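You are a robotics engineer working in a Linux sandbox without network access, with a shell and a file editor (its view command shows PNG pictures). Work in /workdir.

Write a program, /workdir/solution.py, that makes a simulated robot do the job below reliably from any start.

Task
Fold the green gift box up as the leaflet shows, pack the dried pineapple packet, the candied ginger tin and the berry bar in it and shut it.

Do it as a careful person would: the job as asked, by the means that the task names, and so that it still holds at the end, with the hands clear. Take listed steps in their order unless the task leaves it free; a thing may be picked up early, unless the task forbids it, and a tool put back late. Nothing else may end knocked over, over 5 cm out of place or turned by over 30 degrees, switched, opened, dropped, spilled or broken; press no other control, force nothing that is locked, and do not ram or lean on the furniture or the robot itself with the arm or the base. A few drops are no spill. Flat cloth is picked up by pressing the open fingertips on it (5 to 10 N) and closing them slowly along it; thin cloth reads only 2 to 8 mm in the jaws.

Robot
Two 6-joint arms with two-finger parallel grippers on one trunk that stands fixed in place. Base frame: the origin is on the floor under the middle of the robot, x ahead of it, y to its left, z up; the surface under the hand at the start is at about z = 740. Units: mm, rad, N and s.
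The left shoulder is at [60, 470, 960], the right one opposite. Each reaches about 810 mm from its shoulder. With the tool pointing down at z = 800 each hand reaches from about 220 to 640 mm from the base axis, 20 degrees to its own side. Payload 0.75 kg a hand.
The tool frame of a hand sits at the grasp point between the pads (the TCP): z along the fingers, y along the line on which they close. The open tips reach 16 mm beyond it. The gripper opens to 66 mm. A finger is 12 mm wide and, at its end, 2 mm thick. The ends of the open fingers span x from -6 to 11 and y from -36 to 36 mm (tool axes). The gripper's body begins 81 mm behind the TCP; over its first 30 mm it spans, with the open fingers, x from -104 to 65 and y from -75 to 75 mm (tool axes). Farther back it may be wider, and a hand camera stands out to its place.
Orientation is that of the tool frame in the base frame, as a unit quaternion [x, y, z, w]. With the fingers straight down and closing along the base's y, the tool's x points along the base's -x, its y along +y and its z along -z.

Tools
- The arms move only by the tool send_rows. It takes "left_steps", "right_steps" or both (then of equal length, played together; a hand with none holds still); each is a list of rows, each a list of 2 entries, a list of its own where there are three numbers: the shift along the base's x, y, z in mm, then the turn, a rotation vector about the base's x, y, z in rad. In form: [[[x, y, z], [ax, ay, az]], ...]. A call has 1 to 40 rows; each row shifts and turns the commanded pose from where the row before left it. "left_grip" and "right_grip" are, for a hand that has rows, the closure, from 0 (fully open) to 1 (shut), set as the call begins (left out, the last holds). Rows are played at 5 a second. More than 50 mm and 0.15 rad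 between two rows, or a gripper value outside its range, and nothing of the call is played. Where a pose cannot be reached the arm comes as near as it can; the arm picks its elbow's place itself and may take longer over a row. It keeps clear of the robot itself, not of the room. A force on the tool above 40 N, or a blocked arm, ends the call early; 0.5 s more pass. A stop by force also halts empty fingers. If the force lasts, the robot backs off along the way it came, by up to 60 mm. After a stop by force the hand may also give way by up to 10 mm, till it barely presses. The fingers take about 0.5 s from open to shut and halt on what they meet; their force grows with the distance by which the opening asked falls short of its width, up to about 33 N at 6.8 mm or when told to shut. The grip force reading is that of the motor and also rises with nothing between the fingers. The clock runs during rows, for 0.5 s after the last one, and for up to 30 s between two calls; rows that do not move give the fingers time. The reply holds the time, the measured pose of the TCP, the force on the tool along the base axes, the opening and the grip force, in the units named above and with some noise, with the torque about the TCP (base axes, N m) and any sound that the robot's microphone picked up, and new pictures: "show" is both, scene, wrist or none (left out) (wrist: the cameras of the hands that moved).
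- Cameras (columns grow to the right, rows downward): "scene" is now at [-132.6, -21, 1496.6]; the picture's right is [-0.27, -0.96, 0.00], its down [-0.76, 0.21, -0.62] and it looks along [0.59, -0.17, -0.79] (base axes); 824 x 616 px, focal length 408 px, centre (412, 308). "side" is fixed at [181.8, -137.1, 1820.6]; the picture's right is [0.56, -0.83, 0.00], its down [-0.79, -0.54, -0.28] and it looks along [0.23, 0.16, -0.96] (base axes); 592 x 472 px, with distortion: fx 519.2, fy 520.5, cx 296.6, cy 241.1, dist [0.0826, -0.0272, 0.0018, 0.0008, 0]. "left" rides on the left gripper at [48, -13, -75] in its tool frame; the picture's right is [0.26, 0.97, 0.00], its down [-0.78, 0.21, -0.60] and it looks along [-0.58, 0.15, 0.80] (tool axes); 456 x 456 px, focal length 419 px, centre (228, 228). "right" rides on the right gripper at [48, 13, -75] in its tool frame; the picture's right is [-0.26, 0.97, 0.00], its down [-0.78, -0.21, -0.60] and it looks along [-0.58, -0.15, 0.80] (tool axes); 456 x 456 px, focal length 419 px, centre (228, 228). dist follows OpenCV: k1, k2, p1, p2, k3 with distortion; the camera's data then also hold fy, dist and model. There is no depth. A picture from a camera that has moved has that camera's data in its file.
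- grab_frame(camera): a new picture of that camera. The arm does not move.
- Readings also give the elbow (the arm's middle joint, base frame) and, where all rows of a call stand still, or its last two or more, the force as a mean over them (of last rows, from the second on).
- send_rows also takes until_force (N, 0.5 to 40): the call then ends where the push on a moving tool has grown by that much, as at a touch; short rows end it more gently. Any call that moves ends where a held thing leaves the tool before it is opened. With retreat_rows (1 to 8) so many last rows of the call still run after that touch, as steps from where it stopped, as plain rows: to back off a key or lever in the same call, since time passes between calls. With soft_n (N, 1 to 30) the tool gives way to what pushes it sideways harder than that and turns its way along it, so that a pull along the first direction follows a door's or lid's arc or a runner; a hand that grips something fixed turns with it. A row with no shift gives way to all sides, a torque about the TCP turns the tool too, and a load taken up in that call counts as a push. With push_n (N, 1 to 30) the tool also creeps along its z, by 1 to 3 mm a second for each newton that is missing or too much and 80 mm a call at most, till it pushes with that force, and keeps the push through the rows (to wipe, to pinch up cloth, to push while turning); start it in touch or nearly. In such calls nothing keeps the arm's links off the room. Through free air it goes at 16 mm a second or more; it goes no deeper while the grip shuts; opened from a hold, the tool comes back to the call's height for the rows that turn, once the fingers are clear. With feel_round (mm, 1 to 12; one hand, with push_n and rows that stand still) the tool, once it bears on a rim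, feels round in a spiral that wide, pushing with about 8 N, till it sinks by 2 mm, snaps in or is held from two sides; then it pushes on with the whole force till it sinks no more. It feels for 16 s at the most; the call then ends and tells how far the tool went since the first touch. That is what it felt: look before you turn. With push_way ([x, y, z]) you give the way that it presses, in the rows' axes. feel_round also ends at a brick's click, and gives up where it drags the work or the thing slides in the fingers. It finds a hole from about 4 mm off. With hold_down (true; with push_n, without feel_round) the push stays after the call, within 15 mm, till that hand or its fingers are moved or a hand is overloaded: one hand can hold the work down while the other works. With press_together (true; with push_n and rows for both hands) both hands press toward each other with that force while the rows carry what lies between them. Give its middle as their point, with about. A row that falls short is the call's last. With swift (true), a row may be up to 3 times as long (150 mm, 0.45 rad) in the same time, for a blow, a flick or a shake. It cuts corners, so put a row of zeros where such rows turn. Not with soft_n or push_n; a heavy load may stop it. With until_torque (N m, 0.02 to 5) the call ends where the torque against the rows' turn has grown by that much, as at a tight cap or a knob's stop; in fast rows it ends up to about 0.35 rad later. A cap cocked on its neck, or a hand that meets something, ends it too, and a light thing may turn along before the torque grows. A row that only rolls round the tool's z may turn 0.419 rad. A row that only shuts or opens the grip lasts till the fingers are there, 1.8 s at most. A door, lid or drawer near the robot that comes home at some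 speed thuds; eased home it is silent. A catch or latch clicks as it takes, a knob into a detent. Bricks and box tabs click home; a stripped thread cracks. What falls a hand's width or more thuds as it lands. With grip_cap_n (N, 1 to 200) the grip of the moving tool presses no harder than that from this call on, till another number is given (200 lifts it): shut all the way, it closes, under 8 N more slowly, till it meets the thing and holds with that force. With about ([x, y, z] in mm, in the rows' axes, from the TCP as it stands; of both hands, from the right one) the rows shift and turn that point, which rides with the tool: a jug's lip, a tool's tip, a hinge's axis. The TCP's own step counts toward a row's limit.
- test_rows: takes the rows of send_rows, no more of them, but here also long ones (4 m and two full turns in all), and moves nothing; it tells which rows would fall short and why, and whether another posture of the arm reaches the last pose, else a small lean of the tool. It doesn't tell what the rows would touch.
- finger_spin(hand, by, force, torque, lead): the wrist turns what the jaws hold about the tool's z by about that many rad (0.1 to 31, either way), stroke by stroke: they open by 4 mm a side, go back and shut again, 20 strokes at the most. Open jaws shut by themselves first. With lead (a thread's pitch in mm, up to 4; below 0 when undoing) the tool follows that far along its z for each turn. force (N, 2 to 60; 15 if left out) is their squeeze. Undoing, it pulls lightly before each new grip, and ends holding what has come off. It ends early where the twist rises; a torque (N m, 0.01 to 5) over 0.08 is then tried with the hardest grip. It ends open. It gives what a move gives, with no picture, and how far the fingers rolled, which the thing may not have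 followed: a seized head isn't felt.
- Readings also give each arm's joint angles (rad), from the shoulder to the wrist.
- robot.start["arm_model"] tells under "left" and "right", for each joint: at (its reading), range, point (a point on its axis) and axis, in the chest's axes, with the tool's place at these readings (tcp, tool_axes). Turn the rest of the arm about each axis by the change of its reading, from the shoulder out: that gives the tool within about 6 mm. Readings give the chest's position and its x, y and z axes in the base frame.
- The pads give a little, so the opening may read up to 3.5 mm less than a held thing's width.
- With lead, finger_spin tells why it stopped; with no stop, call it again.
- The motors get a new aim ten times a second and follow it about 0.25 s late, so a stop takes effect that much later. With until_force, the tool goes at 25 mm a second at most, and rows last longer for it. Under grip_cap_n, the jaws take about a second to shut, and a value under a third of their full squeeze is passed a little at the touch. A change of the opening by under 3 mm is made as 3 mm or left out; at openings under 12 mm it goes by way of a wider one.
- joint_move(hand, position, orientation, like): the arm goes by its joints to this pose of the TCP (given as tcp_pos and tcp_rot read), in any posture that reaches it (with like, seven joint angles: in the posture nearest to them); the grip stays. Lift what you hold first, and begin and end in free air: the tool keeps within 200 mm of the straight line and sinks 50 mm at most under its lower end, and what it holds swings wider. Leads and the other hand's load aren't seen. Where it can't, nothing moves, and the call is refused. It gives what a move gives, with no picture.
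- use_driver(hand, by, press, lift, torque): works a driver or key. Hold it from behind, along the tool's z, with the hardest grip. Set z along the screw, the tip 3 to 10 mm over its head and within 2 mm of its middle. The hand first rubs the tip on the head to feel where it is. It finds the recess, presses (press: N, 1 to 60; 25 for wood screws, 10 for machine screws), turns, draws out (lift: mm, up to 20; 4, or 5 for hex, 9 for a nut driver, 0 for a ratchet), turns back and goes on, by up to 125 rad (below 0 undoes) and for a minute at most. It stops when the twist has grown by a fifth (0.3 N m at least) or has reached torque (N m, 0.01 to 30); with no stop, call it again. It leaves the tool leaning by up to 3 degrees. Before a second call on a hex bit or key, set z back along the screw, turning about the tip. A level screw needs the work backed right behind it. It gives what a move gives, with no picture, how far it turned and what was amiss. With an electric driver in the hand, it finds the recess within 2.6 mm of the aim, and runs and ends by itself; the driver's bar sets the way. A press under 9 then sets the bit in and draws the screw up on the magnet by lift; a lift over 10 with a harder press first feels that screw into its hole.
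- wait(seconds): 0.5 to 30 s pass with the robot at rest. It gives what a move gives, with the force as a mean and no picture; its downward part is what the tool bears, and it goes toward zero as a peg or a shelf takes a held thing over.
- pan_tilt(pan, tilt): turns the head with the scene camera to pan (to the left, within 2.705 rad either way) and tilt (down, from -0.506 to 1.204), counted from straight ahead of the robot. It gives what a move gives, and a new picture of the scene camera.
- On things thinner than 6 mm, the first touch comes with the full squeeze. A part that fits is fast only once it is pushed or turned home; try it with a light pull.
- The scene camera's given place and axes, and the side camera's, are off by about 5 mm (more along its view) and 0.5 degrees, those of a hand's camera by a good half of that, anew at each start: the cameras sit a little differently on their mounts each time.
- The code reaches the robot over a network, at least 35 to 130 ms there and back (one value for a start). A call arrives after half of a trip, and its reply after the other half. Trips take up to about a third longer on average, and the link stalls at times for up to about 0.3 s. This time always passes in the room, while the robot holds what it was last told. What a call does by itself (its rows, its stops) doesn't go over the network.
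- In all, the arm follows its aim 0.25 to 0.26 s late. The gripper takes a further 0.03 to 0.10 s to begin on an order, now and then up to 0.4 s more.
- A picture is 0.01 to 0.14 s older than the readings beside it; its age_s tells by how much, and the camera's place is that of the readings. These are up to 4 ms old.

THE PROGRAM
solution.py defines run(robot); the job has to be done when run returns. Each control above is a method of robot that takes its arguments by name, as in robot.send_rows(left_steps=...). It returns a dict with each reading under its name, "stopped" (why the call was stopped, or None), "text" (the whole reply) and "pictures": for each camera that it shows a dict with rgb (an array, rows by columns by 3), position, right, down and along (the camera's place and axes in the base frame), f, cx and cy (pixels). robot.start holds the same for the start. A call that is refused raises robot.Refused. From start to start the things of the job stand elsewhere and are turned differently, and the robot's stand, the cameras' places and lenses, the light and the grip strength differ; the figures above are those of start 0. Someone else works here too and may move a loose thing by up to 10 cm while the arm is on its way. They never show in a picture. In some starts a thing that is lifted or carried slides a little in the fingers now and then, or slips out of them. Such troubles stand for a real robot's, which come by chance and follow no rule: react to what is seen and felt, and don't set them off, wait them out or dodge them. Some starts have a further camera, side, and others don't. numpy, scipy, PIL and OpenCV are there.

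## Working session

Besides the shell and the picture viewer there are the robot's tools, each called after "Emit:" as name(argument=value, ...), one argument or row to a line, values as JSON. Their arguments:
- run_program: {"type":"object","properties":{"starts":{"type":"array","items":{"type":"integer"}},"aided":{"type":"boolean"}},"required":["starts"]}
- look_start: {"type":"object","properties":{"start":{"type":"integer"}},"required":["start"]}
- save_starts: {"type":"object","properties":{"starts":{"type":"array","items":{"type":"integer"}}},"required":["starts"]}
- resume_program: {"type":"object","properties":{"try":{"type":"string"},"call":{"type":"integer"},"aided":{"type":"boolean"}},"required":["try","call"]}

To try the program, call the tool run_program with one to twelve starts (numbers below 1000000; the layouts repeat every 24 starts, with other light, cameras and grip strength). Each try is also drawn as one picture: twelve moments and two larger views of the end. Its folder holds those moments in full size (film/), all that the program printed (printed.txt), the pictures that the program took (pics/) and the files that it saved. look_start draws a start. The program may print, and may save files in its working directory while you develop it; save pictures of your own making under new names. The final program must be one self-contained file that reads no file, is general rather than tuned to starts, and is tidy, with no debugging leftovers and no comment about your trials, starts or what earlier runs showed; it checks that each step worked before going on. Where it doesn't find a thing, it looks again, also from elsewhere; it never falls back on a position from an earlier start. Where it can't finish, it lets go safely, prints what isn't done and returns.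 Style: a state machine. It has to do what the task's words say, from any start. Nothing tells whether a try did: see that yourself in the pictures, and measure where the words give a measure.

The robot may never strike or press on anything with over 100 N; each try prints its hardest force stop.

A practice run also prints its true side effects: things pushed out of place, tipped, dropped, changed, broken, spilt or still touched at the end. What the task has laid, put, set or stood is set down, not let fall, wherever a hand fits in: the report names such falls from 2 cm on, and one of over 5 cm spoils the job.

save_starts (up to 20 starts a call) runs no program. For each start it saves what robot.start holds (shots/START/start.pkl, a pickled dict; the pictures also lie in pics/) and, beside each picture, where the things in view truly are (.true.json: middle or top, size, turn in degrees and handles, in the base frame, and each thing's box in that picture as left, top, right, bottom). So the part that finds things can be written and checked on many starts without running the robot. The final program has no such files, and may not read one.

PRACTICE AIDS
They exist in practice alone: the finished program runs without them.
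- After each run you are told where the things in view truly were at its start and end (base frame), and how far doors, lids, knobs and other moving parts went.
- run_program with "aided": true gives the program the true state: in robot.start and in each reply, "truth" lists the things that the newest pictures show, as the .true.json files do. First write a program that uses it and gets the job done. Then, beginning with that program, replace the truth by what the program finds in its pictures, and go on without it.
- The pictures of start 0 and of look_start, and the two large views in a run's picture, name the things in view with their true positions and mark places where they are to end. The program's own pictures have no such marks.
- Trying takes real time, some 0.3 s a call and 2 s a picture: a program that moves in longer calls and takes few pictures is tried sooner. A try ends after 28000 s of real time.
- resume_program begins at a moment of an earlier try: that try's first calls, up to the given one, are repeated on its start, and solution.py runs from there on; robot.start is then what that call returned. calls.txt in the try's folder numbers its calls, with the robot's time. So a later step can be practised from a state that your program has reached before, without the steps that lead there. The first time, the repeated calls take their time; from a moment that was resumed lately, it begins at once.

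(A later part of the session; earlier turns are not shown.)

```bash
cd /workdir && cat src/35_box.py src/40_plan.py src/42_look.py
```

```text
# ---------------------------------------------------------------- the box as hinged panels

def mirrored(half):
    return np.vstack([half, (np.array(half) * (-1, 1))[::-1]])


def make_panels():
    """For each panel: its parent, a point on its crease, the way from the crease to its free edge, its outline."""
    front = [(0.1, -90.2), (5.9, -92), (9.3, -95.4), (11.2, -101), (83.5, -101), (83.5, -50.6)]
    tuck = [(73.3, 200.7), (73.2, 224.3), (71.4, 231.8), (66.9, 238.4), (60.6, 242.9), (52.9, 245)]
    ear = np.array([(83, 52), (125.1, 52), (130.2, 57.4), (130.2, 83.5), (105.4, 98), (83, 99.6)])
    wing = [(76.5, 101.6), (90.6, 107.1), (100.6, 115.8), (111.2, 130.4), (119.2, 145.2), (119.2, 181.2), (76.5, 196.2)]
    panels = {"floor": (None, (0, 50.6), (0, 1), mirrored([(85.2, -50.6), (85.2, 50.6)])),
              "front": ("floor", (0, -50.6), (0, -1), mirrored(front)),
              "back": ("floor", (0, 50.6), (0, 1), mirrored([(83.5, 50.6), (83.5, 101.4)])),
              "lid": ("back", (0, 101.4), (0, 1), mirrored([(77, 101.4), (77, 200.7)])),
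              "tuck": ("lid", (0, 200.7), (0, 1), mirrored(tuck))}
    for side, s in (("left", -1), ("right", 1)):
        for name, parent, x, outline in (
                ("front ear", "front", 83, ear * (1, -1)), ("back ear", "back", 83, ear), ("wing", "lid", 76.5, wing),
                ("outer", "floor", 85.2, [(85.2, -52), (135.8, -52), (135.8, 52), (85.2, 52)]),
                ("top", side + " outer", 135.8, [(135.8, -49), (140.9, -48.7), (140.9, 48.7), (135.8, 49)]),
                ("inner", side + " top", 140.9, [(140.9, -48.7), (189, -45.8), (189, 45.8), (140.9, 48.7)])):
            panels[f"{side} {name}"] = (parent, (s * x, 0), (s, 0), np.array(outline) * (s, 1))
    return panels


PANELS = make_panels()
CREASES = [name for name in PANELS if name != "floor"]


def spread_over(outline, step=7.0):
    """Points all over a flat outline."""
    grid = np.mgrid[-200:200:step, -110:250:step].reshape(2, -1).T
    inside = [point for point in grid if cv2.pointPolygonTest(np.float32(outline), tuple(point), False) > 0]
    return np.vstack(inside + [along_polygon(outline, step / 2)[0]])


PANEL_POINTS = {name: spread_over(panel[3]) for name, panel in PANELS.items()}


class Box:
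    """The box's place (x, y, yaw) on the table and the angles of its creases in degrees."""

    def __init__(self, place, angles=None, pivot=None):
        self.place = np.array(place, float)
        self.angles = {name: 0.0 for name in PANELS} | (angles or {})
        self.pivot = pivot  # the panel that lies on the table if the floor does not
        self.frames = {}

    def bent(self, changes, pivot=None):
        return Box(self.place, self.angles | changes, pivot)

    def moved(self, place):
        return Box(place, self.angles)

    def bending(self, *keys, step=7):
        """The shapes on the way from this one through keys of crease angles."""
        shapes = [self]
        for key in keys:
            last = shapes[-1]
            count = 1 + int(max(abs(angle - last.angles[name]) for name, angle in key.items()) / step)
            shapes += [last.bent({name: last.angles[name] + (angle - last.angles[name]) * t for name, angle in key.items()},
                                 self.pivot) for t in np.arange(1, count + 1) / count]
        return shapes

    def sliding(self, place):
        """The box at places on the way to another one."""
        change = np.r_[place[:2] - self.place[:2], wrap(place[2] - self.place[2])]
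        count = 2 + int(max(np.linalg.norm(change[:2]) / 8, abs(change[2]) / 0.06))
        return [self.moved(self.place + change * t) for t in np.linspace(0, 1, count)]

    def frame(self, panel="floor"):
        """Turn and shift that take a panel's points from the flat blank to where they are now."""
        if panel not in self.frames:
            if panel == "floor":
                R, p = rz(self.place[2]), np.r_[self.place[:2], TABLE + CARD / 2]
                hinged, angle = self.pivot or "floor", -self.angles[self.pivot or "floor"]
            else:
                (R, p), hinged, angle = self.frame(PANELS[panel][0]), panel, self.angles[panel]
            _, crease, outward, _ = PANELS[hinged]
            fold, pivot = rot(vec(outward[1], -outward[0], 0) * angle * DEG), vec(*crease, 0)
            self.frames[panel] = R @ fold, p + R @ (pivot - fold @ pivot)
        return self.frames[panel]

    def point(self, x, y, z=0.0, panel="floor"):
        """Base-frame place of a point of a panel; z counts from the middle of the card toward its inner face."""
        R, p = self.frame(panel)
        return p + R @ vec(x, y, z)

    def way(self, x, y, z=0.0, panel="floor"):
        return self.frame(panel)[0] @ vec(x, y, z)

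    def local(self, point):
        R, p = self.frame()
        return (point - p) @ R

    def outline(self, panel):
        R, p = self.frame(panel)
        return p + PANELS[panel][3] @ R[:, :2].T

    def surface(self, panels=PANELS):
        frames = {name: self.frame(name) for name in panels}
        return np.vstack([p + PANEL_POINTS[name] @ R[:, :2].T for name, (R, p) in frames.items()])

    def raised(self):
        """Points on the card that stands off the table."""
        points = self.surface()
        return points[points[:, 2] > TABLE + 6]

    def pinch(self, panel, x, y, axis, depth, flip):
        """Pose (tip, axes) of jaws on a panel: the fingers point along the axis, and end this deep beyond (x, y)."""
        R = tool_frame(self.way(*axis, 0, panel), flip * self.way(0, 0, 1, panel))
        return self.point(x, y, 0, panel) + R[:, 2] * depth, R

    def tool(self, azimuth, elevation, roll=0):
        """Tool axes for a hand that leans toward an azimuth of the box; all in degrees.

        At roll 0 the jaws close level and the side of the hand with the long bracket is uppermost."""
        return rz(self.place[2] + azimuth * DEG) @ ry((270 - elevation) * DEG) @ rz(np.pi + roll * DEG)


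# ---------------------------------------------------------------- ways through free air

JOINT_STEP = vec(0.05, 0.05, 0.06, 0.12, 0.1, 0.13)


class Planner(Mover):
    """Takes a hand from place to place without touching the box, the things or the other arm."""

    def __init__(self, robot):
        super().__init__(robot)
        self.box = None
        self.bench = None
        self.goods = {}   # places of the goods that lie on the table
        self.packed = {}  # places, in the box's frame, of those that lie in the box
        self.unsure = set()  # the goods that have to be looked for again
        self.spots_tried = []  # where goods were to be put aside
        self.reseated = collections.Counter()  # how often each has been moved in the box
        self.in_hand = None  # name, grasp and former place of the one that is being carried

    def things(self, without=None):
        """Points on everything on the table but the box."""
        points = [np.zeros((0, 3)) if self.bench is None else self.bench.points]
        return np.vstack(points + [good_surface(name, place) for name, place in self.goods.items() if name != without])

    def obstacles(self, name, without=None):
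        card = [] if self.box is None else [self.box.surface()]
        card += [good_surface(good, self.in_box(place), TABLE + CARD) for good, place in self.packed.items() if good != without]
        return np.vstack([self.arms[OTHER[name]].surface(), self.things(without)] + card)

    def in_box(self, place):
        """A place in the box's frame as a place on the table."""
        return np.r_[to_table(place[:2], self.box.place), place[2] + self.box.place[2]]

    def room(self, name, q, gap, points):
        """How far the hand, and what it carries, stay from the points, the table and the robot."""
        arm = self.arms[name]
        room = min(*arm.clearance(q, gap, points), arm.headroom(q), arm.tip(q)[2] - TABLE)
        if arm.carried is not None:
            p, R = arm.pose(q)
            carried, near = p + arm.carried @ R.T, points[abs(points - p).max(1) < 100]
            room = min(room, carried[:, 2].min() - TABLE, cdist(carried, near).min(initial=60))
        return room

    def parked(self, name):
        """Joint angles at which a hand is out of the way and its camera looks at the work place."""
        arm = self.arms[name]
        eye, (at, axes) = vec(290, 350 * arm.side - 15, 1070), arm.camera_in_tool()
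        R = tool_frame(vec(430, -15 - 70 * arm.side, TABLE + 20) - eye, UP) @ axes.T
        return arm.solve(eye - R @ at, R)

    def park(self, *names):
        """Take hands out of the way. One that is hemmed in goes last, and first straight to where it has most room."""
        hemmed_in = []
        for name in names:
            try:
                self.travel(name, self.parked(name))
            except HemmedIn:
                hemmed_in.append(name)
        for name in hemmed_in:
            arm, points = self.arms[name], self.obstacles(name)
            self.go(name, arm.pose(max(self.detours(name, arm.goal), key=lambda q: min(self.room(name, q, arm.gap, points), 25))))
            self.travel(name, self.parked(name))

    def detours(self, name, q):
        """Joint angles near q, with the hand raised or drawn back."""
        arm = self.arms[name]
        p, R = arm.pose(q)
        home = unit((SHOULDER[name] - p) * (1, 1, 0))
        shifts = [way * length for way in (UP, -R[:, 2], unit(UP + home), unit(UP - (1, 0, 0)))
                  for length in (35, 80, 140, 210)]
        return [q] + [near for near in (arm.solve(p + shift, R) for shift in shifts) if near is not None]

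    def travel(self, name, target, gap=None, margin=20, **options):
        """Swing to the joint angles by the shortest of some ways that keep clear of everything."""
        arm, points = self.arms[name], self.obstacles(name)
        if abs(target - arm.goal).max() < 1e-6 and (gap is None or abs(gap - arm.gap) < 2):
            return
        widest = max(arm.gap, gap or 0)
        ends = [(arm.tip(q), self.room(name, q, widest, points)) for q in (arm.goal, target)]
        known = {}

        def free(a, b):
            key = a.tobytes(), b.tobytes()
            if key not in known:
                count = 1 + int(2.5 * max(abs(b - a) / JOINT_STEP))
                steps = (a + (b - a) * t for t in np.random.default_rng(0).permutation(np.linspace(0, 1, count + 1)))
                known[key] = all(self.room(name, q, widest, points) > min(
                    [margin] + [room - 2 + 0.1 * np.linalg.norm(arm.tip(q) - tip) for tip, room in ends]) for q in steps)
            return known[key]

        middles = [], [self.parked(name)], [arm.solve(vec(330, 180 * arm.side, 1000), DOWN)]
        ways = [[arm.goal, a] + middle + [b, target] for a in self.detours(name, arm.goal)
                for b in self.detours(name, target) for middle in middles]
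        for way in sorted(ways, key=lambda way: np.linalg.norm(np.diff(way, axis=0) / JOINT_STEP, axis=1).sum()):
            if all(free(way[k], way[k + 1]) for k in [0, -2] + list(range(1, len(way) - 2))):
                goals = [a + (b - a) * t for a, b in zip(way, way[1:])
                         for t in np.linspace(0, 1, 1 + int(np.ceil(max(abs(b - a) / JOINT_STEP))))[1:]] + [target]
                arm.trim = np.zeros(6)
                return self.play({name: goals}, None if gap is None else {name: gap},
                                 loads={name: [ZERO] * len(goals)}, **options)
        raise HemmedIn(f"the {name} hand finds no free way to {np.round(arm.tip(target))}")

    def joints(self, name, poses):
        """Joint goals for a chain of poses (tip, axes), or None where the arm cannot follow it."""
        goals = []
        for tip, R, *_ in poses:
            q = self.arms[name].solve(*at_tip(tip, R))
            if q is None or goals and abs(q - goals[-1]).max() > 0.9:
                return None
            goals.append(q)
        return goals

    def reach(self, name, tip, R, gap=None, **options):
        q = self.arms[name].solve(*at_tip(tip, R))
        if q is None:
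            raise Failed(f"the {name} hand does not reach {np.round(tip)}")
        self.travel(name, q, gap, **options)

    def now(self, name):
        """Where the finger ends are meant to be, and the tool's axes."""
        arm = self.arms[name]
        return arm.tip(arm.goal), arm.pose(arm.goal)[1]

    def slide(self, name, *tips, **options):
        """Move the finger ends along straight lines without turning the hand."""
        R = self.now(name)[1]
        self.go(name, *[at_tip(tip, R) for tip in tips], **options)

    def stroke(self, name, steps, gap=None, **options):
        """Move through steps (tip, axes, force with which the finger ends push)."""
        goals = self.joints(name, [self.now(name)] + steps)
        if goals is None:
            raise Failed(f"the {name} arm cannot follow a stroke to {np.round(steps[-1][0])}")
        self.play({name: goals[1:]}, None if gap is None else {name: gap},
                  loads={name: [load for _, _, load in steps]}, **options)


# ---------------------------------------------------------------- looking

GOOD_SCORE = 0.53


class Observer(Planner):
    """Calibrates the arms and keeps track of the box and the goods."""

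    def __init__(self, robot):
        super().__init__(robot)
        self.locked = set()  # the side walls whose tabs are home
        self.seen_box = self.seen_scene = self.seen_after = None  # at the last look: box, scene, the reply before it

    def scene(self):
        return View(self.robot.grab_frame(camera="scene")["pictures"]["scene"])

    def hand_view(self, name, picture=None):
        picture = picture or self.robot.grab_frame(camera=name)["pictures"][name]
        return View(picture, self.arms[name].camera(picture))

    def turn_head(self, x, y):
        self.note(self.robot.pan_tilt(pan=float(np.arctan2(y, x + 150)), tilt=float(np.arctan2(750, np.hypot(x + 140, y)))))
        return View(self.reply["pictures"]["scene"])

    def view_from(self, name, target, eyes):
        """Take a hand's camera to the first of the eye points that it can reach, and look at the target."""
        arm, points = self.arms[name], self.obstacles(name)
        at, axes = arm.camera_in_tool()
        for eye in eyes:
            turns = [tool_frame(target - eye, (1, 0.01, 0)) @ rz(roll * DEG) @ axes.T for roll in range(0, 360, 15)]
            goals = [q for q in (arm.solve(eye - R @ at, R, 0.1) for R in turns) if q is not None]
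            for q in sorted(goals, key=lambda q: np.linalg.norm((q - self.parked(name)) / JOINT_STEP)):
                if self.room(name, q, OPEN, points) > 30:
                    self.travel(name, q, OPEN, rest=2, show="wrist")
                    return self.hand_view(name, self.reply["pictures"][name])
        raise Failed(f"the {name} camera finds no place from which to see {np.round(target)}")

    def view_from_above(self, name, spot, turn=0.0):
        """A steep view of a spot on the table; turn shifts the eye round it."""
        target = np.r_[spot[:2], TABLE + 20]
        home = rz(turn) @ unit((SHOULDER[name] - target) * (1, 1, 0))
        return self.view_from(name, target, [target + UP * height + rz(aside) @ home * back for back in (40, 110, 190, 280)
                                             for height in (290, 370) for aside in (0, 0.7, -0.7)])

    def map_bench(self, views):
        """Add views to the map of what stands on the table."""
        for view in views:
            self.bench.add(view)
        self.bench.update()

    def telling_poses(self, name, seed):
        """Joint angles from which pictures of the flat blank tell most about an arm's errors."""
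        arm, points, rng = self.arms[name], self.obstacles(name), np.random.default_rng(seed)
        at, axes = arm.camera_in_tool()
        options = []
        for _ in range(12000):
            R = rot(np.r_[rng.normal(0, 0.35, 2) - (0.25 * arm.side, 0), 0]) @ rz(rng.uniform(-1.6, 1.6)) @ DOWN
            target = self.box.point(rng.uniform(-90, 90), rng.uniform(-30, 100))
            p = target - (R @ axes)[:, 2] * rng.uniform(210, 560) - R @ at
            q = arm.solve(p, R, 0.12) if (R @ axes)[2, 2] < -0.55 and 230 < p[0] < 540 and p[2] > TABLE + 110 else None
            if q is not None and abs(q[3]) < 1.4 and abs(q[5]) < 2.4 and self.room(name, q, OPEN, points) > 55:
                options.append((q, information(arm, q, target)))
            if len(options) == 250:
                break
        known, chosen = np.eye(len(arm.error)), []
        while options and len(chosen) < 8:
            q, gain = options.pop(int(np.argmax([np.linalg.slogdet(known + gain)[1] for _, gain in options])))
            known, chosen = known + gain, chosen + [q]
        return chosen

    def calibrate_arm(self, name):
        """Calibrate an arm on the flat blank. Gives the views that were taken meanwhile."""
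        arm = self.arms[name]
        for seed in range(3):
            poses, pictures, scenes = self.telling_poses(name, seed), [], []
            while poses:
                q = poses.pop(int(np.argmin([abs((q - arm.goal) / JOINT_STEP).max() for q in poses])))
                self.travel(name, q, OPEN, margin=45, rest=2, show="wrist")
                pictures.append(self.reply["pictures"][name])
                scenes += [self.scene()] if len(poses) in (1, 4) else []
            self.park(name)
            before = self.box.place
            self.see_blank()
            if np.linalg.norm(self.box.point(0, 200) - Box(before).point(0, 200)) < 2 and calibrate(arm, pictures, before):
                return itertools.chain(scenes, (self.hand_view(name, picture) for picture in pictures))
        raise Failed(f"the {name} arm's pictures do not agree")

    def see_blank(self):
        """Find the flat blank with the scene camera. Gives the view."""
        for aside in (0, 120, -120):
            view = self.turn_head(430, -50 + aside)
            place = find_blank(view)
            if place is not None:
                self.box = self.seen_box = Box(place)
                self.seen_scene = view
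                return view
        raise Failed("the flat box is nowhere to be seen")

    def hand_sight(self, name, view):
        p, R = self.arms[name].pose()
        finger = FINGER_SURFACE[:56] + (0, self.arms[name].gap / 2, 0)
        return Sight(view, [p + finger * (1, side, 1) @ R.T for side in (1, -1)])

    def look(self):
        """Measure the box from the head and from both hands, nearer by if need be. Gives the angles of its creases."""
        if self.reply is self.seen_after:
            return self.box.angles
        self.park(*HANDS)
        for name in HANDS:
            self.travel(name, self.parked(name), OPEN, rest=3)
        scene = self.scene()
        sights = [Sight(scene)] + [self.hand_sight(name, self.hand_view(name)) for name in HANDS]
        fixed = {f"{name} {part}": 90 for name in self.locked for part in ("top", "inner", "front ear", "back ear")}
        guesses = [self.box.bent(fixed), self.seen_box.bent(fixed)]
        for shift, turn, nearer in ((84, 24, ()), (264, 176, ()), (84, 48, HANDS)):
            for name in nearer:
                sights.append(self.hand_sight(name, self.view_from_above(name, guesses[0].place)))
                self.park(name)
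            box = BoxFinder(sights, guesses, fixed).find(shift, turn)
            agreement = [sight.agreement(Shape(box)) for sight in sights]
            trace("  agreement", np.array(agreement))
            if np.median(agreement) > 0.78:
                self.box = self.seen_box = box.bent({"floor": 0})
                self.seen_scene, self.seen_after = scene, self.reply
                return self.box.angles
            guesses = [guess.moved(box.place) for guess in guesses] if turn > 90 else guesses
        raise Failed("the box cannot be made out")

    def confirm_box(self):
        """Make sure that the box has not been moved since the last look: card and table have not changed places."""
        views = self.scene(), self.seen_scene
        if min(cv2.erode(a.card_mask() & b.wood_mask(), np.ones((5, 5))).sum() for a, b in (views, views[::-1])) > 25:
            raise Failed("the box has been moved")

    def see_good(self, name):
        """Find one of the goods on the table from close by: where it was last, else where it may be, else anywhere."""
        self.park(RIGHT)
        for spot in self.spots_for(name):
            try:
                score, place = find_good(self.view_from_above(LEFT, spot), name, spot, 150)
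                if score > GOOD_SCORE - 0.1 and np.linalg.norm(place[:2] - spot[:2]) > 40:
                    score, place = find_good(self.view_from_above(LEFT, place), name, place, 30)
            except Failed:
                continue
            if score > GOOD_SCORE:
                self.goods[name] = place
                self.unsure.discard(name)
                return place
        raise Failed(f"the {name} is nowhere to be seen")

    def find_unsure(self):
        for name in sorted(self.unsure):
            self.see_good(name)

    def spots_for(self, name):
        if name in self.goods:
            yield self.goods[name]
        self.park(LEFT)
        yield find_good(self.scene(), name, (450, 50), 330)[1]
        for x, y in itertools.product((320, 520), (100, 280, -80)):
            yield vec(x, y)
```

```bash
cd /workdir && cat src/43_touch.py src/44_goods.py src/46_align.py
```

```text
# ---------------------------------------------------------------- touching the card

SLIDING_FRICTION = 0.3


def unloaded(poses):
    return [(tip, R, ZERO) for tip, R in poses]


def backed(pose, length):
    """The pose drawn back along the fingers."""
    return pose[0] - pose[1][:, 2] * length, pose[1]


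class Toucher(Observer):
    """Holds down, drags and pinches."""

    def swept(self, name, poses, gap):
        """Points on a hand on its way through the poses."""
        goals = self.joints(name, poses)
        if goals is None:
            raise Failed(f"the {name} arm cannot follow a stroke to {np.round(poses[-1][0])}")
        return np.vstack([self.arms[name].surface(q, gap) for q in goals[::1 + len(goals) // 6] + goals[-1:]])

    def pressing_poses(self, name, paths, points, hands=np.zeros((0, 3))):
        """Poses in which the shut fingertips follow one of the paths, as steep and as far from everything as can be."""
        arm, best = self.arms[name], (-99, None)
        for rank, path in enumerate(paths):
            home = np.arctan2(*(SHOULDER[name] - path[0])[1::-1]) / DEG
            for elevation, aside, roll in itertools.product((82, 70, 60, 51, 43), range(-75, 76, 15), (0, 90, -90)):
                cost = 0.25 * (90 - elevation) + 0.03 * abs(aside) + 3 * rank
                if 50 - cost < best[0]:
                    continue
                R = Box((0, 0, 0)).tool(home + aside, elevation, roll)
                poses = [(point + UP * tip_drop(R, 0), R) for point in path]
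                goals = self.joints(name, [(poses[0][0] + 22 * UP, R)] + poses + [(poses[-1][0] + 22 * UP, R)])
                if goals is None:
                    continue
                room = 25
                for q in goals[1:-1][::1 + len(path) // 4] + goals[-2:-1]:
                    room = min(room, *arm.clearance(q, 0, points), min(arm.clearance(q, 0, hands)) - 14,
                               arm.headroom(q), (q[2] - 0.5) * 120, (q[4] - 0.15) * 120, (2.9 - abs(q[5])) * 60)
                if room > 4 and 2 * room - cost > best[0]:
                    best = 2 * room - cost, poses
        return best[1]

    def press_on(self, name, pose, force):
        tip, R = pose
        self.reach(name, tip + 22 * UP, R, 0)
        self.confirm_box()
        self.stroke(name, [(tip + UP * height, R, -UP * force * share)
                           for height, share in ((12, 0), (5, 0), (2, 0), (0, 0), (0, 0.3), (0, 0.6), (0, 1))])

    def hold_down(self, name, spots, force, shapes, hands):
        """Press the card on the table at one of the spots, clear of the shapes it takes and of the other hand's way."""
        points = np.vstack([shape.raised() for shape in shapes[::1 + len(shapes) // 10] + shapes[-1:]] + [self.things()])
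        poses = self.pressing_poses(name, [[self.box.point(x, y, CARD / 2)] for x, y in spots], points, hands)
        if poses is None:
            raise Failed(f"the {name} hand finds no room to hold the card down")
        self.press_on(name, poses[0], force)

    def lift_off(self, name, height=22):
        """End a push and raise the fingertips."""
        tip, R = self.now(name)
        sideways = self.arms[name].load * (1, 1, 0)
        self.stroke(name, [(tip, R, sideways), (tip + UP * height / 2, R, sideways), (tip + UP * height, R, ZERO)])

    def drag(self, poses, force):
        """Press with one or both hands and take what is under the fingertips along their poses."""
        goals, loads = {}, {}
        for name, own in poses.items():
            self.press_on(name, own[0], force)
            ways = np.gradient([tip for tip, _ in own], axis=0)
            ways /= np.linalg.norm(ways, axis=1, keepdims=True) + 0.2
            goals[name], loads[name] = self.joints(name, own), list(force * (SLIDING_FRICTION * ways - UP))
        self.play(goals, loads=loads, rest=2)
        for name in poses:
            trace("drag", name, self.arms[name].tip() - self.now(name)[0], self.arms[name].force)
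        for name, own in poses.items():
            tip, R = np.r_[self.arms[name].tip()[:2], own[-1][0][2]], own[-1][1]
            self.stroke(name, [(tip, R, -UP * force), (tip, R, ZERO), (tip + 10 * UP, R, ZERO), (tip + 22 * UP, R, ZERO)])

    def take(self, name, pose, approach, thickness=CARD, gap=24):
        """Come along the fingers to the pose and shut the jaws on the card there."""
        self.reach(name, *backed(pose, approach), gap)
        self.confirm_box()
        self.slide(name, pose[0], step=8)
        self.settle(name)
        self.grip(name, 0)
        trace("  take", name, self.arms[name].gap)
        if not max(0.35, thickness - 3.5) < self.arms[name].gap < thickness + 3:
            raise Failed(f"the {name} jaws missed the card")

    def leave(self, name, back=34, gap=22):
        """Open the jaws and draw them back."""
        self.stroke(name, unloaded([self.now(name)]))
        self.grip(name, gap, grip_cap_n=200)
        self.slide(name, backed(self.now(name), back)[0])

    def best_pinch(self, name, panel, pinches, shapes, hands=np.zeros((0, 3))):
        """The pinch with which a hand follows a panel through the shapes with the most room."""
        arm, things, best = self.arms[name], self.things(), (0, None)
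        for pinch in pinches:
            poses = [shape.pinch(panel, *pinch) for shape in shapes]
            goals = self.joints(name, [backed(poses[0], 30)] + poses + [backed(poses[-1], 34)])
            if goals is None:
                continue
            room = 40
            for q, shape in list(zip(goals, shapes[:1] + shapes + shapes[-1:]))[::2]:
                room = min(room, min(arm.clearance(q, 10, hands)) - 12, min(arm.clearance(q, 10, things)),
                           arm.clearance(q, 10, shape.surface())[0], arm.headroom(q) + 10,
                           (q[2] - 0.5) * 100, (q[4] - 0.2) * 150)
            if room > best[0]:
                best = room, pinch
        trace("  pinch", name, panel, best)
        if best[1] is None:
            raise Failed(f"the {name} hand finds no way to take the {panel}")
        return best[1]

    def follow(self, name, panel, pinch, shapes, load=ZERO):
        """Take a pinched panel through the shapes."""
        self.stroke(name, [(*shape.pinch(panel, *pinch), load) for shape in shapes])
        self.box = shapes[-1]

    def track(self, name, steps, most=9):
        """Move through the steps one by one, making up for the give of the arm; the other hand keeps its push."""
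        lead = miss = ZERO
        hold = *self.now(OTHER[name]), self.arms[OTHER[name]].load
        for tip, R, load in steps:
            lead = np.clip(lead + 0.7 * miss, -most, most)
            try:
                self.stroke(name, [(tip + lead, R, load)], rest=2)
            except Stopped:
                self.stroke(OTHER[name], [hold])
            miss = tip - self.arms[name].tip()
        if np.linalg.norm(miss) > most:
            raise Failed(f"the {name} hand is held up")

    def dwell(self, seconds=5):
        """Give a crease time to set."""
        self.note(self.robot.wait(seconds=seconds))


# ---------------------------------------------------------------- picking and placing the goods

GRIP_HEIGHT = {PACKET: 16.0, TIN: 15.0, BAR: 11.0}  # of the finger ends over the bottom of what they hold
GENTLE_GRIP = 5


# A hand's jaws on one of the goods: their ends and axes in its own frame, and their opening
Grasp = collections.namedtuple("Grasp", "hand tip axes gap")


def square_grasps(name):
    """The grasps with which one of the goods can be packed, the widest and most upright first."""
    turns = range(0, 360, 15) if name == TIN else (90, 270)
    return [Grasp(LEFT, UP * GRIP_HEIGHT[name], rz(turn * DEG) @ ry(lean * DEG) @ DOWN, SIZE[name][0] + play)
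            for play, leans in ((18, (0, 12, -12, 24, -24, 35, -35)), (9, (0, 15, -15))) for lean in leans for turn in turns]


def far_grasps(name):
    """Grasps that reach farther: by either hand, off the middle, or with one jaw higher than the other."""
    turns, tilts, shifts = (range(0, 360, 20), [0], [0]) if name == TIN else ((90, 270), (0, 12, -12, 22, -22), (0, 16, -16))
    grasps, gap = [], SIZE[name][0] + 18
    for tilt, shift, lean, turn, hand in sorted(itertools.product(tilts, shifts, (0, 15, -15, 30, -30, 42, -42), turns, HANDS),
                                                key=lambda option: np.abs(option[:3]) @ (4, 1, 1)):
        axes = rz(turn * DEG) @ ry(lean * DEG) @ rx(tilt * DEG) @ DOWN
        grasps.append(Grasp(hand, vec(0, shift, max(GRIP_HEIGHT[name] - 2, tip_drop(axes, gap) + 1)), axes, gap))
    return grasps


def on_good(grasp, place, base=TABLE):
    """A grasp's pose in the base frame when the thing lies at the place."""
    return np.r_[place[:2], base] + rz(place[2]) @ grasp.tip, rz(place[2]) @ grasp.axes


def way_in(pose, height):
    """Poses that come down on a grasp from a height: slanted as the fingers are, but no more than the reach allows."""
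    tip, R = pose
    return [(tip + unit(UP - R[:, 2]) * h, R) for h in np.linspace(height, 0, 2 + int(height / 14))]


class Packer(Toucher):
    """Moves the goods about."""

    def grasp_room(self, grasp, place, points, height=40):
        """How far the hand stays from the points on its way down to a grasp; negative where it cannot get there."""
        arm, goals = self.arms[grasp.hand], self.joints(grasp.hand, way_in(on_good(grasp, place), height))
        if goals is None or goals[0][2] < 0.56:
            return -1
        body, fingers = np.min([arm.clearance(q, grasp.gap, points) for q in (goals[0], goals[-1])], axis=0)
        return min(body - 6, fingers, arm.headroom(goals[-1]) - 6)

    def free_grasps(self, name, place, margin=4, grasps=None):
        """Those of the grasps, or else of the square ones, that have room round one of the goods at the place."""
        points = {hand: own[own[:, 2] > TABLE + 4] for hand in HANDS for own in [self.obstacles(hand, without=name)]}
        return [grasp for grasp in grasps or square_grasps(name) if self.grasp_room(grasp, place, points[grasp.hand]) > margin]

    def pick(self, name, grasp):
        """Take one of the goods off the table and lift it a little."""
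        hand, place = grasp.hand, self.goods[name]
        down = way_in(on_good(grasp, place), 40)
        self.unsure.add(name)
        self.reach(hand, *down[0], grasp.gap)
        self.settle(hand, 1.5)
        score, seen = find_again(self.hand_view(hand), name, place, 20)
        trace("  before pick", name, hand, score, seen - place, grasp.tip, np.round(grasp.axes[2], 2))
        if score < 0.4 or np.linalg.norm(seen[:2] - place[:2]) > 6:
            raise Failed(f"the {name} is not where it was")
        self.stroke(hand, unloaded(down))
        self.settle(hand, 1.5)
        self.grip(hand, 0, rest=8, grip_cap_n=GENTLE_GRIP)
        p, R = self.arms[hand].pose()
        self.arms[hand].carried, self.in_hand = (good_surface(name, place) - p) @ R, (name, grasp, self.goods.pop(name))
        self.check_held()
        self.stroke(hand, unloaded(down[::-1]))
        self.check_held()

    def check_held(self):
        name, grasp, _ = self.in_hand
        if not -6 < self.arms[grasp.hand].gap - SIZE[name][0] < 7:
            raise Failed(f"the {name} is not in the jaws")

    def carried_at(self, grasp):
        """The place of what is being carried, the level of its bottom, and its axes."""
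        axes = self.arms[grasp.hand].pose()[1] @ grasp.axes.T
        x, y, level = self.arms[grasp.hand].tip() - axes @ grasp.tip
        return vec(x, y, np.arctan2(axes[1, 0], axes[0, 0])), level, axes

    def grasp_seen(self, name, grasp):
        """The grasp as the hand's camera shows it: what is carried may have slid in the jaws."""
        place, level, axes = self.carried_at(grasp)
        score, seen = find_again(self.hand_view(grasp.hand), name, place, 22, level)
        slid = np.r_[seen[:2] - place[:2], 0] @ axes
        trace("  in hand", name, score, slid @ grasp.axes, self.arms[grasp.hand].gap)
        along = unit(np.cross(grasp.axes[:, 1], UP))
        return grasp._replace(tip=grasp.tip - (slid @ along) * along) if score > GOOD_SCORE and abs(slid @ along) > 3 else grasp

    def let_go(self, place, gap):
        """Open the jaws on what they carry, which is then about at the place."""
        name, grasp, _ = self.in_hand
        self.goods[name] = place
        self.arms[grasp.hand].carried = self.in_hand = None
        self.grip(grasp.hand, gap, grip_cap_n=200)

    def set_down(self, name, grasp, place):
        self.check_held()
        self.reach(grasp.hand, *way_in(on_good(grasp, place), 40)[0])
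        self.check_held()
        down = way_in(on_good(self.grasp_seen(name, grasp), place), 40)
        self.settle(grasp.hand, 1.5)
        self.stroke(grasp.hand, unloaded(down) + [(*down[-1], -1.5 * UP)])
        self.let_go(place, grasp.gap - 3)
        self.stroke(grasp.hand, unloaded(down[::-1]))

    def put_back(self):
        """Return what is being carried to where it lay, or else lower it on the spot. If it is gone, note where."""
        name, grasp, place = self.in_hand
        with contextlib.suppress(Failed):
            self.set_down(name, grasp, place)
        if self.in_hand:
            tip, gap = self.arms[grasp.hand].tip(), self.arms[grasp.hand].gap
            with contextlib.suppress(Failed):
                if gap < SIZE[name][0] - 6:
                    self.slide(grasp.hand, tip + 50 * UP)
                else:
                    self.slide(grasp.hand, np.r_[tip[:2], TABLE + grasp.tip[2]], until_force=6)
            self.let_go(self.carried_at(grasp)[0], gap + 8)

    def table_room(self, name, places):
        """How far one of the goods would lie, at each of the places, from the other things and the table's edge."""
        rims = np.array([to_table(along_polygon(SHAPE[name], 12)[0], place) for place in places])
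        room = np.minimum(self.bench.room(rims), rims[..., 0] - self.bench.near_edge + 4)
        for other, place in self.goods.items():
            if other != name:
                room = np.minimum(room, outside(SHAPE[other], to_local(rims, place)))
        return rims, room.min(1)

    def find_parking(self, name, grasps, keep_clear, graze):
        """A grasp and a place for one of the goods, away from the points on the table that have to stay clear.

        With graze, and if there is no other place, it may lie so that the card brushes it."""
        points = {hand: self.obstacles(hand, without=name) for hand in HANDS}
        places = np.array(list(itertools.product(range(236, 620, 8), range(0, 380, 8), np.arange(0, 360, 30) * DEG)))
        places = places[(self.bench.room(places) > 18) & (keep_clear.query(places[:, :2])[0] > 16)]
        if not len(places):
            return None
        rims, room = self.table_room(name, places)
        distance = keep_clear.query(rims)[0]
        clear = distance.min(1) - 4 - 30 * (distance < 5).mean(1)
        cost = 0.25 * np.maximum(np.linalg.norm(places[:, :2] - SHOULDER[LEFT][:2], axis=1), 540)
        cost -= np.minimum(np.minimum(room + 4, clear), 26)
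        for tried in self.spots_tried:
            cost += 12 * (np.linalg.norm(places[:, :2] - tried, axis=1) < 35)
        for spare, least in [(10, 10), (4, 4)] + [(4, -14)] * graze:
            for place in places[[k for k in np.argsort(cost) if room[k] + 4 > spare and clear[k] > least][:1000]]:
                for grasp in grasps[:6] + grasps[-2:]:
                    if self.grasp_room(grasp, place, points[grasp.hand], 75) > 0.7 * spare and self.free_grasps(name, place):
                        self.spots_tried.append(place[:2])
                        return grasp, place
        return None

    def fetch(self, name):
        """Bring one of the goods to where it can be taken squarely: in any grasp that reaches it, or else by dragging."""
        self.map_bench(self.view_from_above(LEFT, self.goods[name], turn) for turn in (-0.8, 0, 0.8))
        self.park(*HANDS)
        card = cKDTree(self.box.surface()[:, :2])
        grasps = self.free_grasps(name, self.goods[name], 2, far_grasps(name))
        found = grasps and self.find_parking(name, grasps, card, False)
        if found:
            trace("fetch", name, self.goods[name], found[1])
            self.pick(name, found[0])
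            self.set_down(name, *found)
        else:
            self.drag_good(name, card)
        self.park(*HANDS)

    def drag_good(self, name, card):
        """Drag one of the goods with a fingertip to where the jaws can take it, if possible clear of the card's points."""
        place = self.goods[name]
        for overlap, length, heading in itertools.product((0, 1), (35, 60, 90, 125, 160), range(60, 301, 20)):
            places = place + np.outer(np.linspace(0, length, 2 + length // 8), np.r_[rz(heading * DEG)[:2, 0], 0])
            rims, room = self.table_room(name, places)
            room = room if overlap else np.minimum(room, card.query(rims)[0].min(1) - 3)
            if room.min() < min(room[0] - 2, 10) or len(self.free_grasps(name, places[-1], 10)) < 2:
                continue
            behind = rz(heading * DEG)[:2, 0] * 0.35 * SIZE[name][2]  # so that it does not tip over
            path = [np.r_[place[:2] - behind, TABLE + SIZE[name][2]] for place in places]
            for hand in HANDS:
                poses = self.pressing_poses(hand, [path], self.obstacles(hand, without=name))
                if poses is not None:
                    self.unsure.add(name)
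                    self.drag({hand: poses}, 4.5)
                    self.goods[name] = places[-1]
                    return
        raise Failed(f"the {name} is out of reach")


# ---------------------------------------------------------------- bringing the blank to the work place

MIDDLE = vec(0, 50)  # of the flat blank, in the box's frame
BLANK_POINTS = Box((0, 0, 0)).surface()[:, :2]
FACING = -90 * DEG   # the yaw at which the box's front faces the robot


def with_middle(x, y, yaw):
    """The place at which the blank has its middle at (x, y)."""
    return np.r_[vec(x, y) - rz(yaw)[:2, :2] @ MIDDLE, yaw]


def between(a, b):
    """Places from one to another, each given as the blank's middle and its yaw."""
    count = 2 + int(max(np.linalg.norm((b - a)[:2]) / 9, abs(b - a)[2] / 0.06))
    return [with_middle(*(a + (b - a) * t)) for t in np.linspace(0, 1, count)]


class Aligner(Packer):
    """Clears the work place and drags the flat blank there."""

    def stage(self, name):
        """Where the box is to stand for a stage of the work, so that both arms reach it."""
        shift = np.mean([arm.error[6:8] for arm in self.arms.values()], axis=0)
        if name == "flat":
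            return np.r_[max(390 + shift[0], self.bench.near_edge + 92), -85 + shift[1], FACING]
        if name == "walls":
            for y in range(-20, -46, -5):
                place = np.r_[shift + (378, y), FACING]
                if self.bench.room(to_table(rectangle(378, -46, 46), place)).min() > 25:
                    break
            return place
        return np.r_[shift + (388, 4), -150 * DEG] if name == "fill" else np.r_[shift + (368, 38), FACING]

    def route(self):
        """Legs, each a list of places, on which the blank meets the fewest things on its way to the work place."""
        goal = self.stage("flat")
        start = np.r_[to_table(MIDDLE, self.box.place), self.box.place[2]]
        end = np.r_[to_table(MIDDLE, goal), start[2] + wrap(goal[2] - start[2])]
        best, needed, crowded = (np.inf, None), self.keep_clear([goal, self.box.place]), self.in_the_way(self.keep_clear([goal]))
        for x, y in [start[:2], end[:2]] + list(itertools.product(range(385, 480, 15), range(-200, -70, 20))):
            first, second = vec(x, y, start[2]), vec(x, y, end[2])
            for keys in ([start, first, end], [start, first, second, end]) if y > -215 else []:
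                legs = [between(a, b) for a, b in zip(keys, keys[1:]) if abs((b - a) / (6, 6, 2 * DEG)).max() > 1]
                legs = legs or [between(start, end)]
                rims = np.array([to_table(RIM[::24], place) for leg in legs for place in leg])
                room = np.minimum(self.bench.room(rims), rims[..., 0] - 170).min(1)
                cost = 1.5 * np.maximum(20 - room, 0).sum() + 40 * len(legs) + 2 * len(rims)
                for name, place in self.goods.items():
                    cost += 12 * np.clip(22 - outside(SHAPE[name], to_local(rims, place)).min(), 0, 22)
                if crowded:  # spare the table on the left, where goods will be put aside
                    passed = np.unique(rims[rims[..., 1] > -20] // 12, axis=0) * 12 + 6
                    cost += 3 * (needed.query(passed)[0] > 8).sum()
                if cost < best[0]:
                    best = cost, legs
        return best[1]

    def keep_clear(self, places):
        """The table's points that the blank passes over, and those that the half-folded box will need."""
        upright = Box(self.stage("walls"), {"front": 90, "back": 85, "lid": -85})
        low = upright.surface()
        low = [low[low[:, 2] < TABLE + 30, :2], to_table(0.87 * PANEL_POINTS["floor"], self.stage("fill"))]
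        return cKDTree(np.vstack(low + [to_table(BLANK_POINTS, place) for place in places[::2] + places[-1:]]))

    def make_room(self, places):
        """Put one of the goods that lie in the blank's way aside. Tells whether there was any to be moved."""
        clear, blocked = self.keep_clear(places), False
        for name in sorted(self.in_the_way(clear), key=lambda name: not self.free_grasps(name, self.goods[name])):
            grasps = self.free_grasps(name, self.see_good(name))
            if not grasps:
                self.fetch(name)
                return True
            squarely = bool(clear.query(self.goods[name][:2])[0] < 11)
            found = self.find_parking(name, grasps, clear, squarely)
            if found:
                trace("park", name, self.goods[name], found[1])
                self.pick(name, found[0])
                self.set_down(name, *found)
                return True
            blocked |= squarely
        if blocked:
            raise Failed("there is no room to put the goods aside")
        return False

    def in_the_way(self, clear):
        return [name for name, place in self.goods.items() if clear.query(good_surface(name, place)[:, :2])[0].min() < 7]

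    def drag_blank(self, leg):
        """Drag the blank along as much of a leg as the hands can follow; only both hands can turn it."""
        turning = abs(leg[-1][2] - leg[0][2]) > 1.5 * DEG
        core = BLANK_POINTS[(RIM_TREE.query(BLANK_POINTS)[0] > 16) & (self.box.surface()[:, 2] < TABLE + 4)]
        for count in sorted({min(len(leg), n) for n in (20 if turning else 30, 13, 8, 4)}, reverse=True):
            places, poses, hands = leg[:count], {}, np.zeros((0, 3))
            tracks = np.array([to_table(core, place) for place in places])
            points = np.vstack([self.things()] + [self.box.moved(place).raised() for place in places[::3]])
            offset = to_local(tracks[count // 2], np.r_[to_table(MIDDLE, places[count // 2]), 0])
            for name in HANDS if turning else [RIGHT]:
                paths = []
                for wish in ((-20, 135), (-50, 100)) if name == LEFT else ((0, -110 * turning), (-50, -70)):
                    distance = np.linalg.norm(offset - wish, axis=1) + 1000 * (tracks[..., 0].min(0) < self.bench.near_edge + 15)
                    paths.append([np.r_[point, TABLE + CARD] for point in tracks[:, np.argmin(distance)]])
                poses[name] = self.pressing_poses(name, paths, points, hands)
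                if poses[name] is None:
                    break
                hands = self.swept(name, poses[name], 0)
            else:
                self.drag(poses, 10)
                self.box = self.box.moved(places[-1])
                return self.park(*poses)
        raise Failed("the hands cannot drag the flat box")
```

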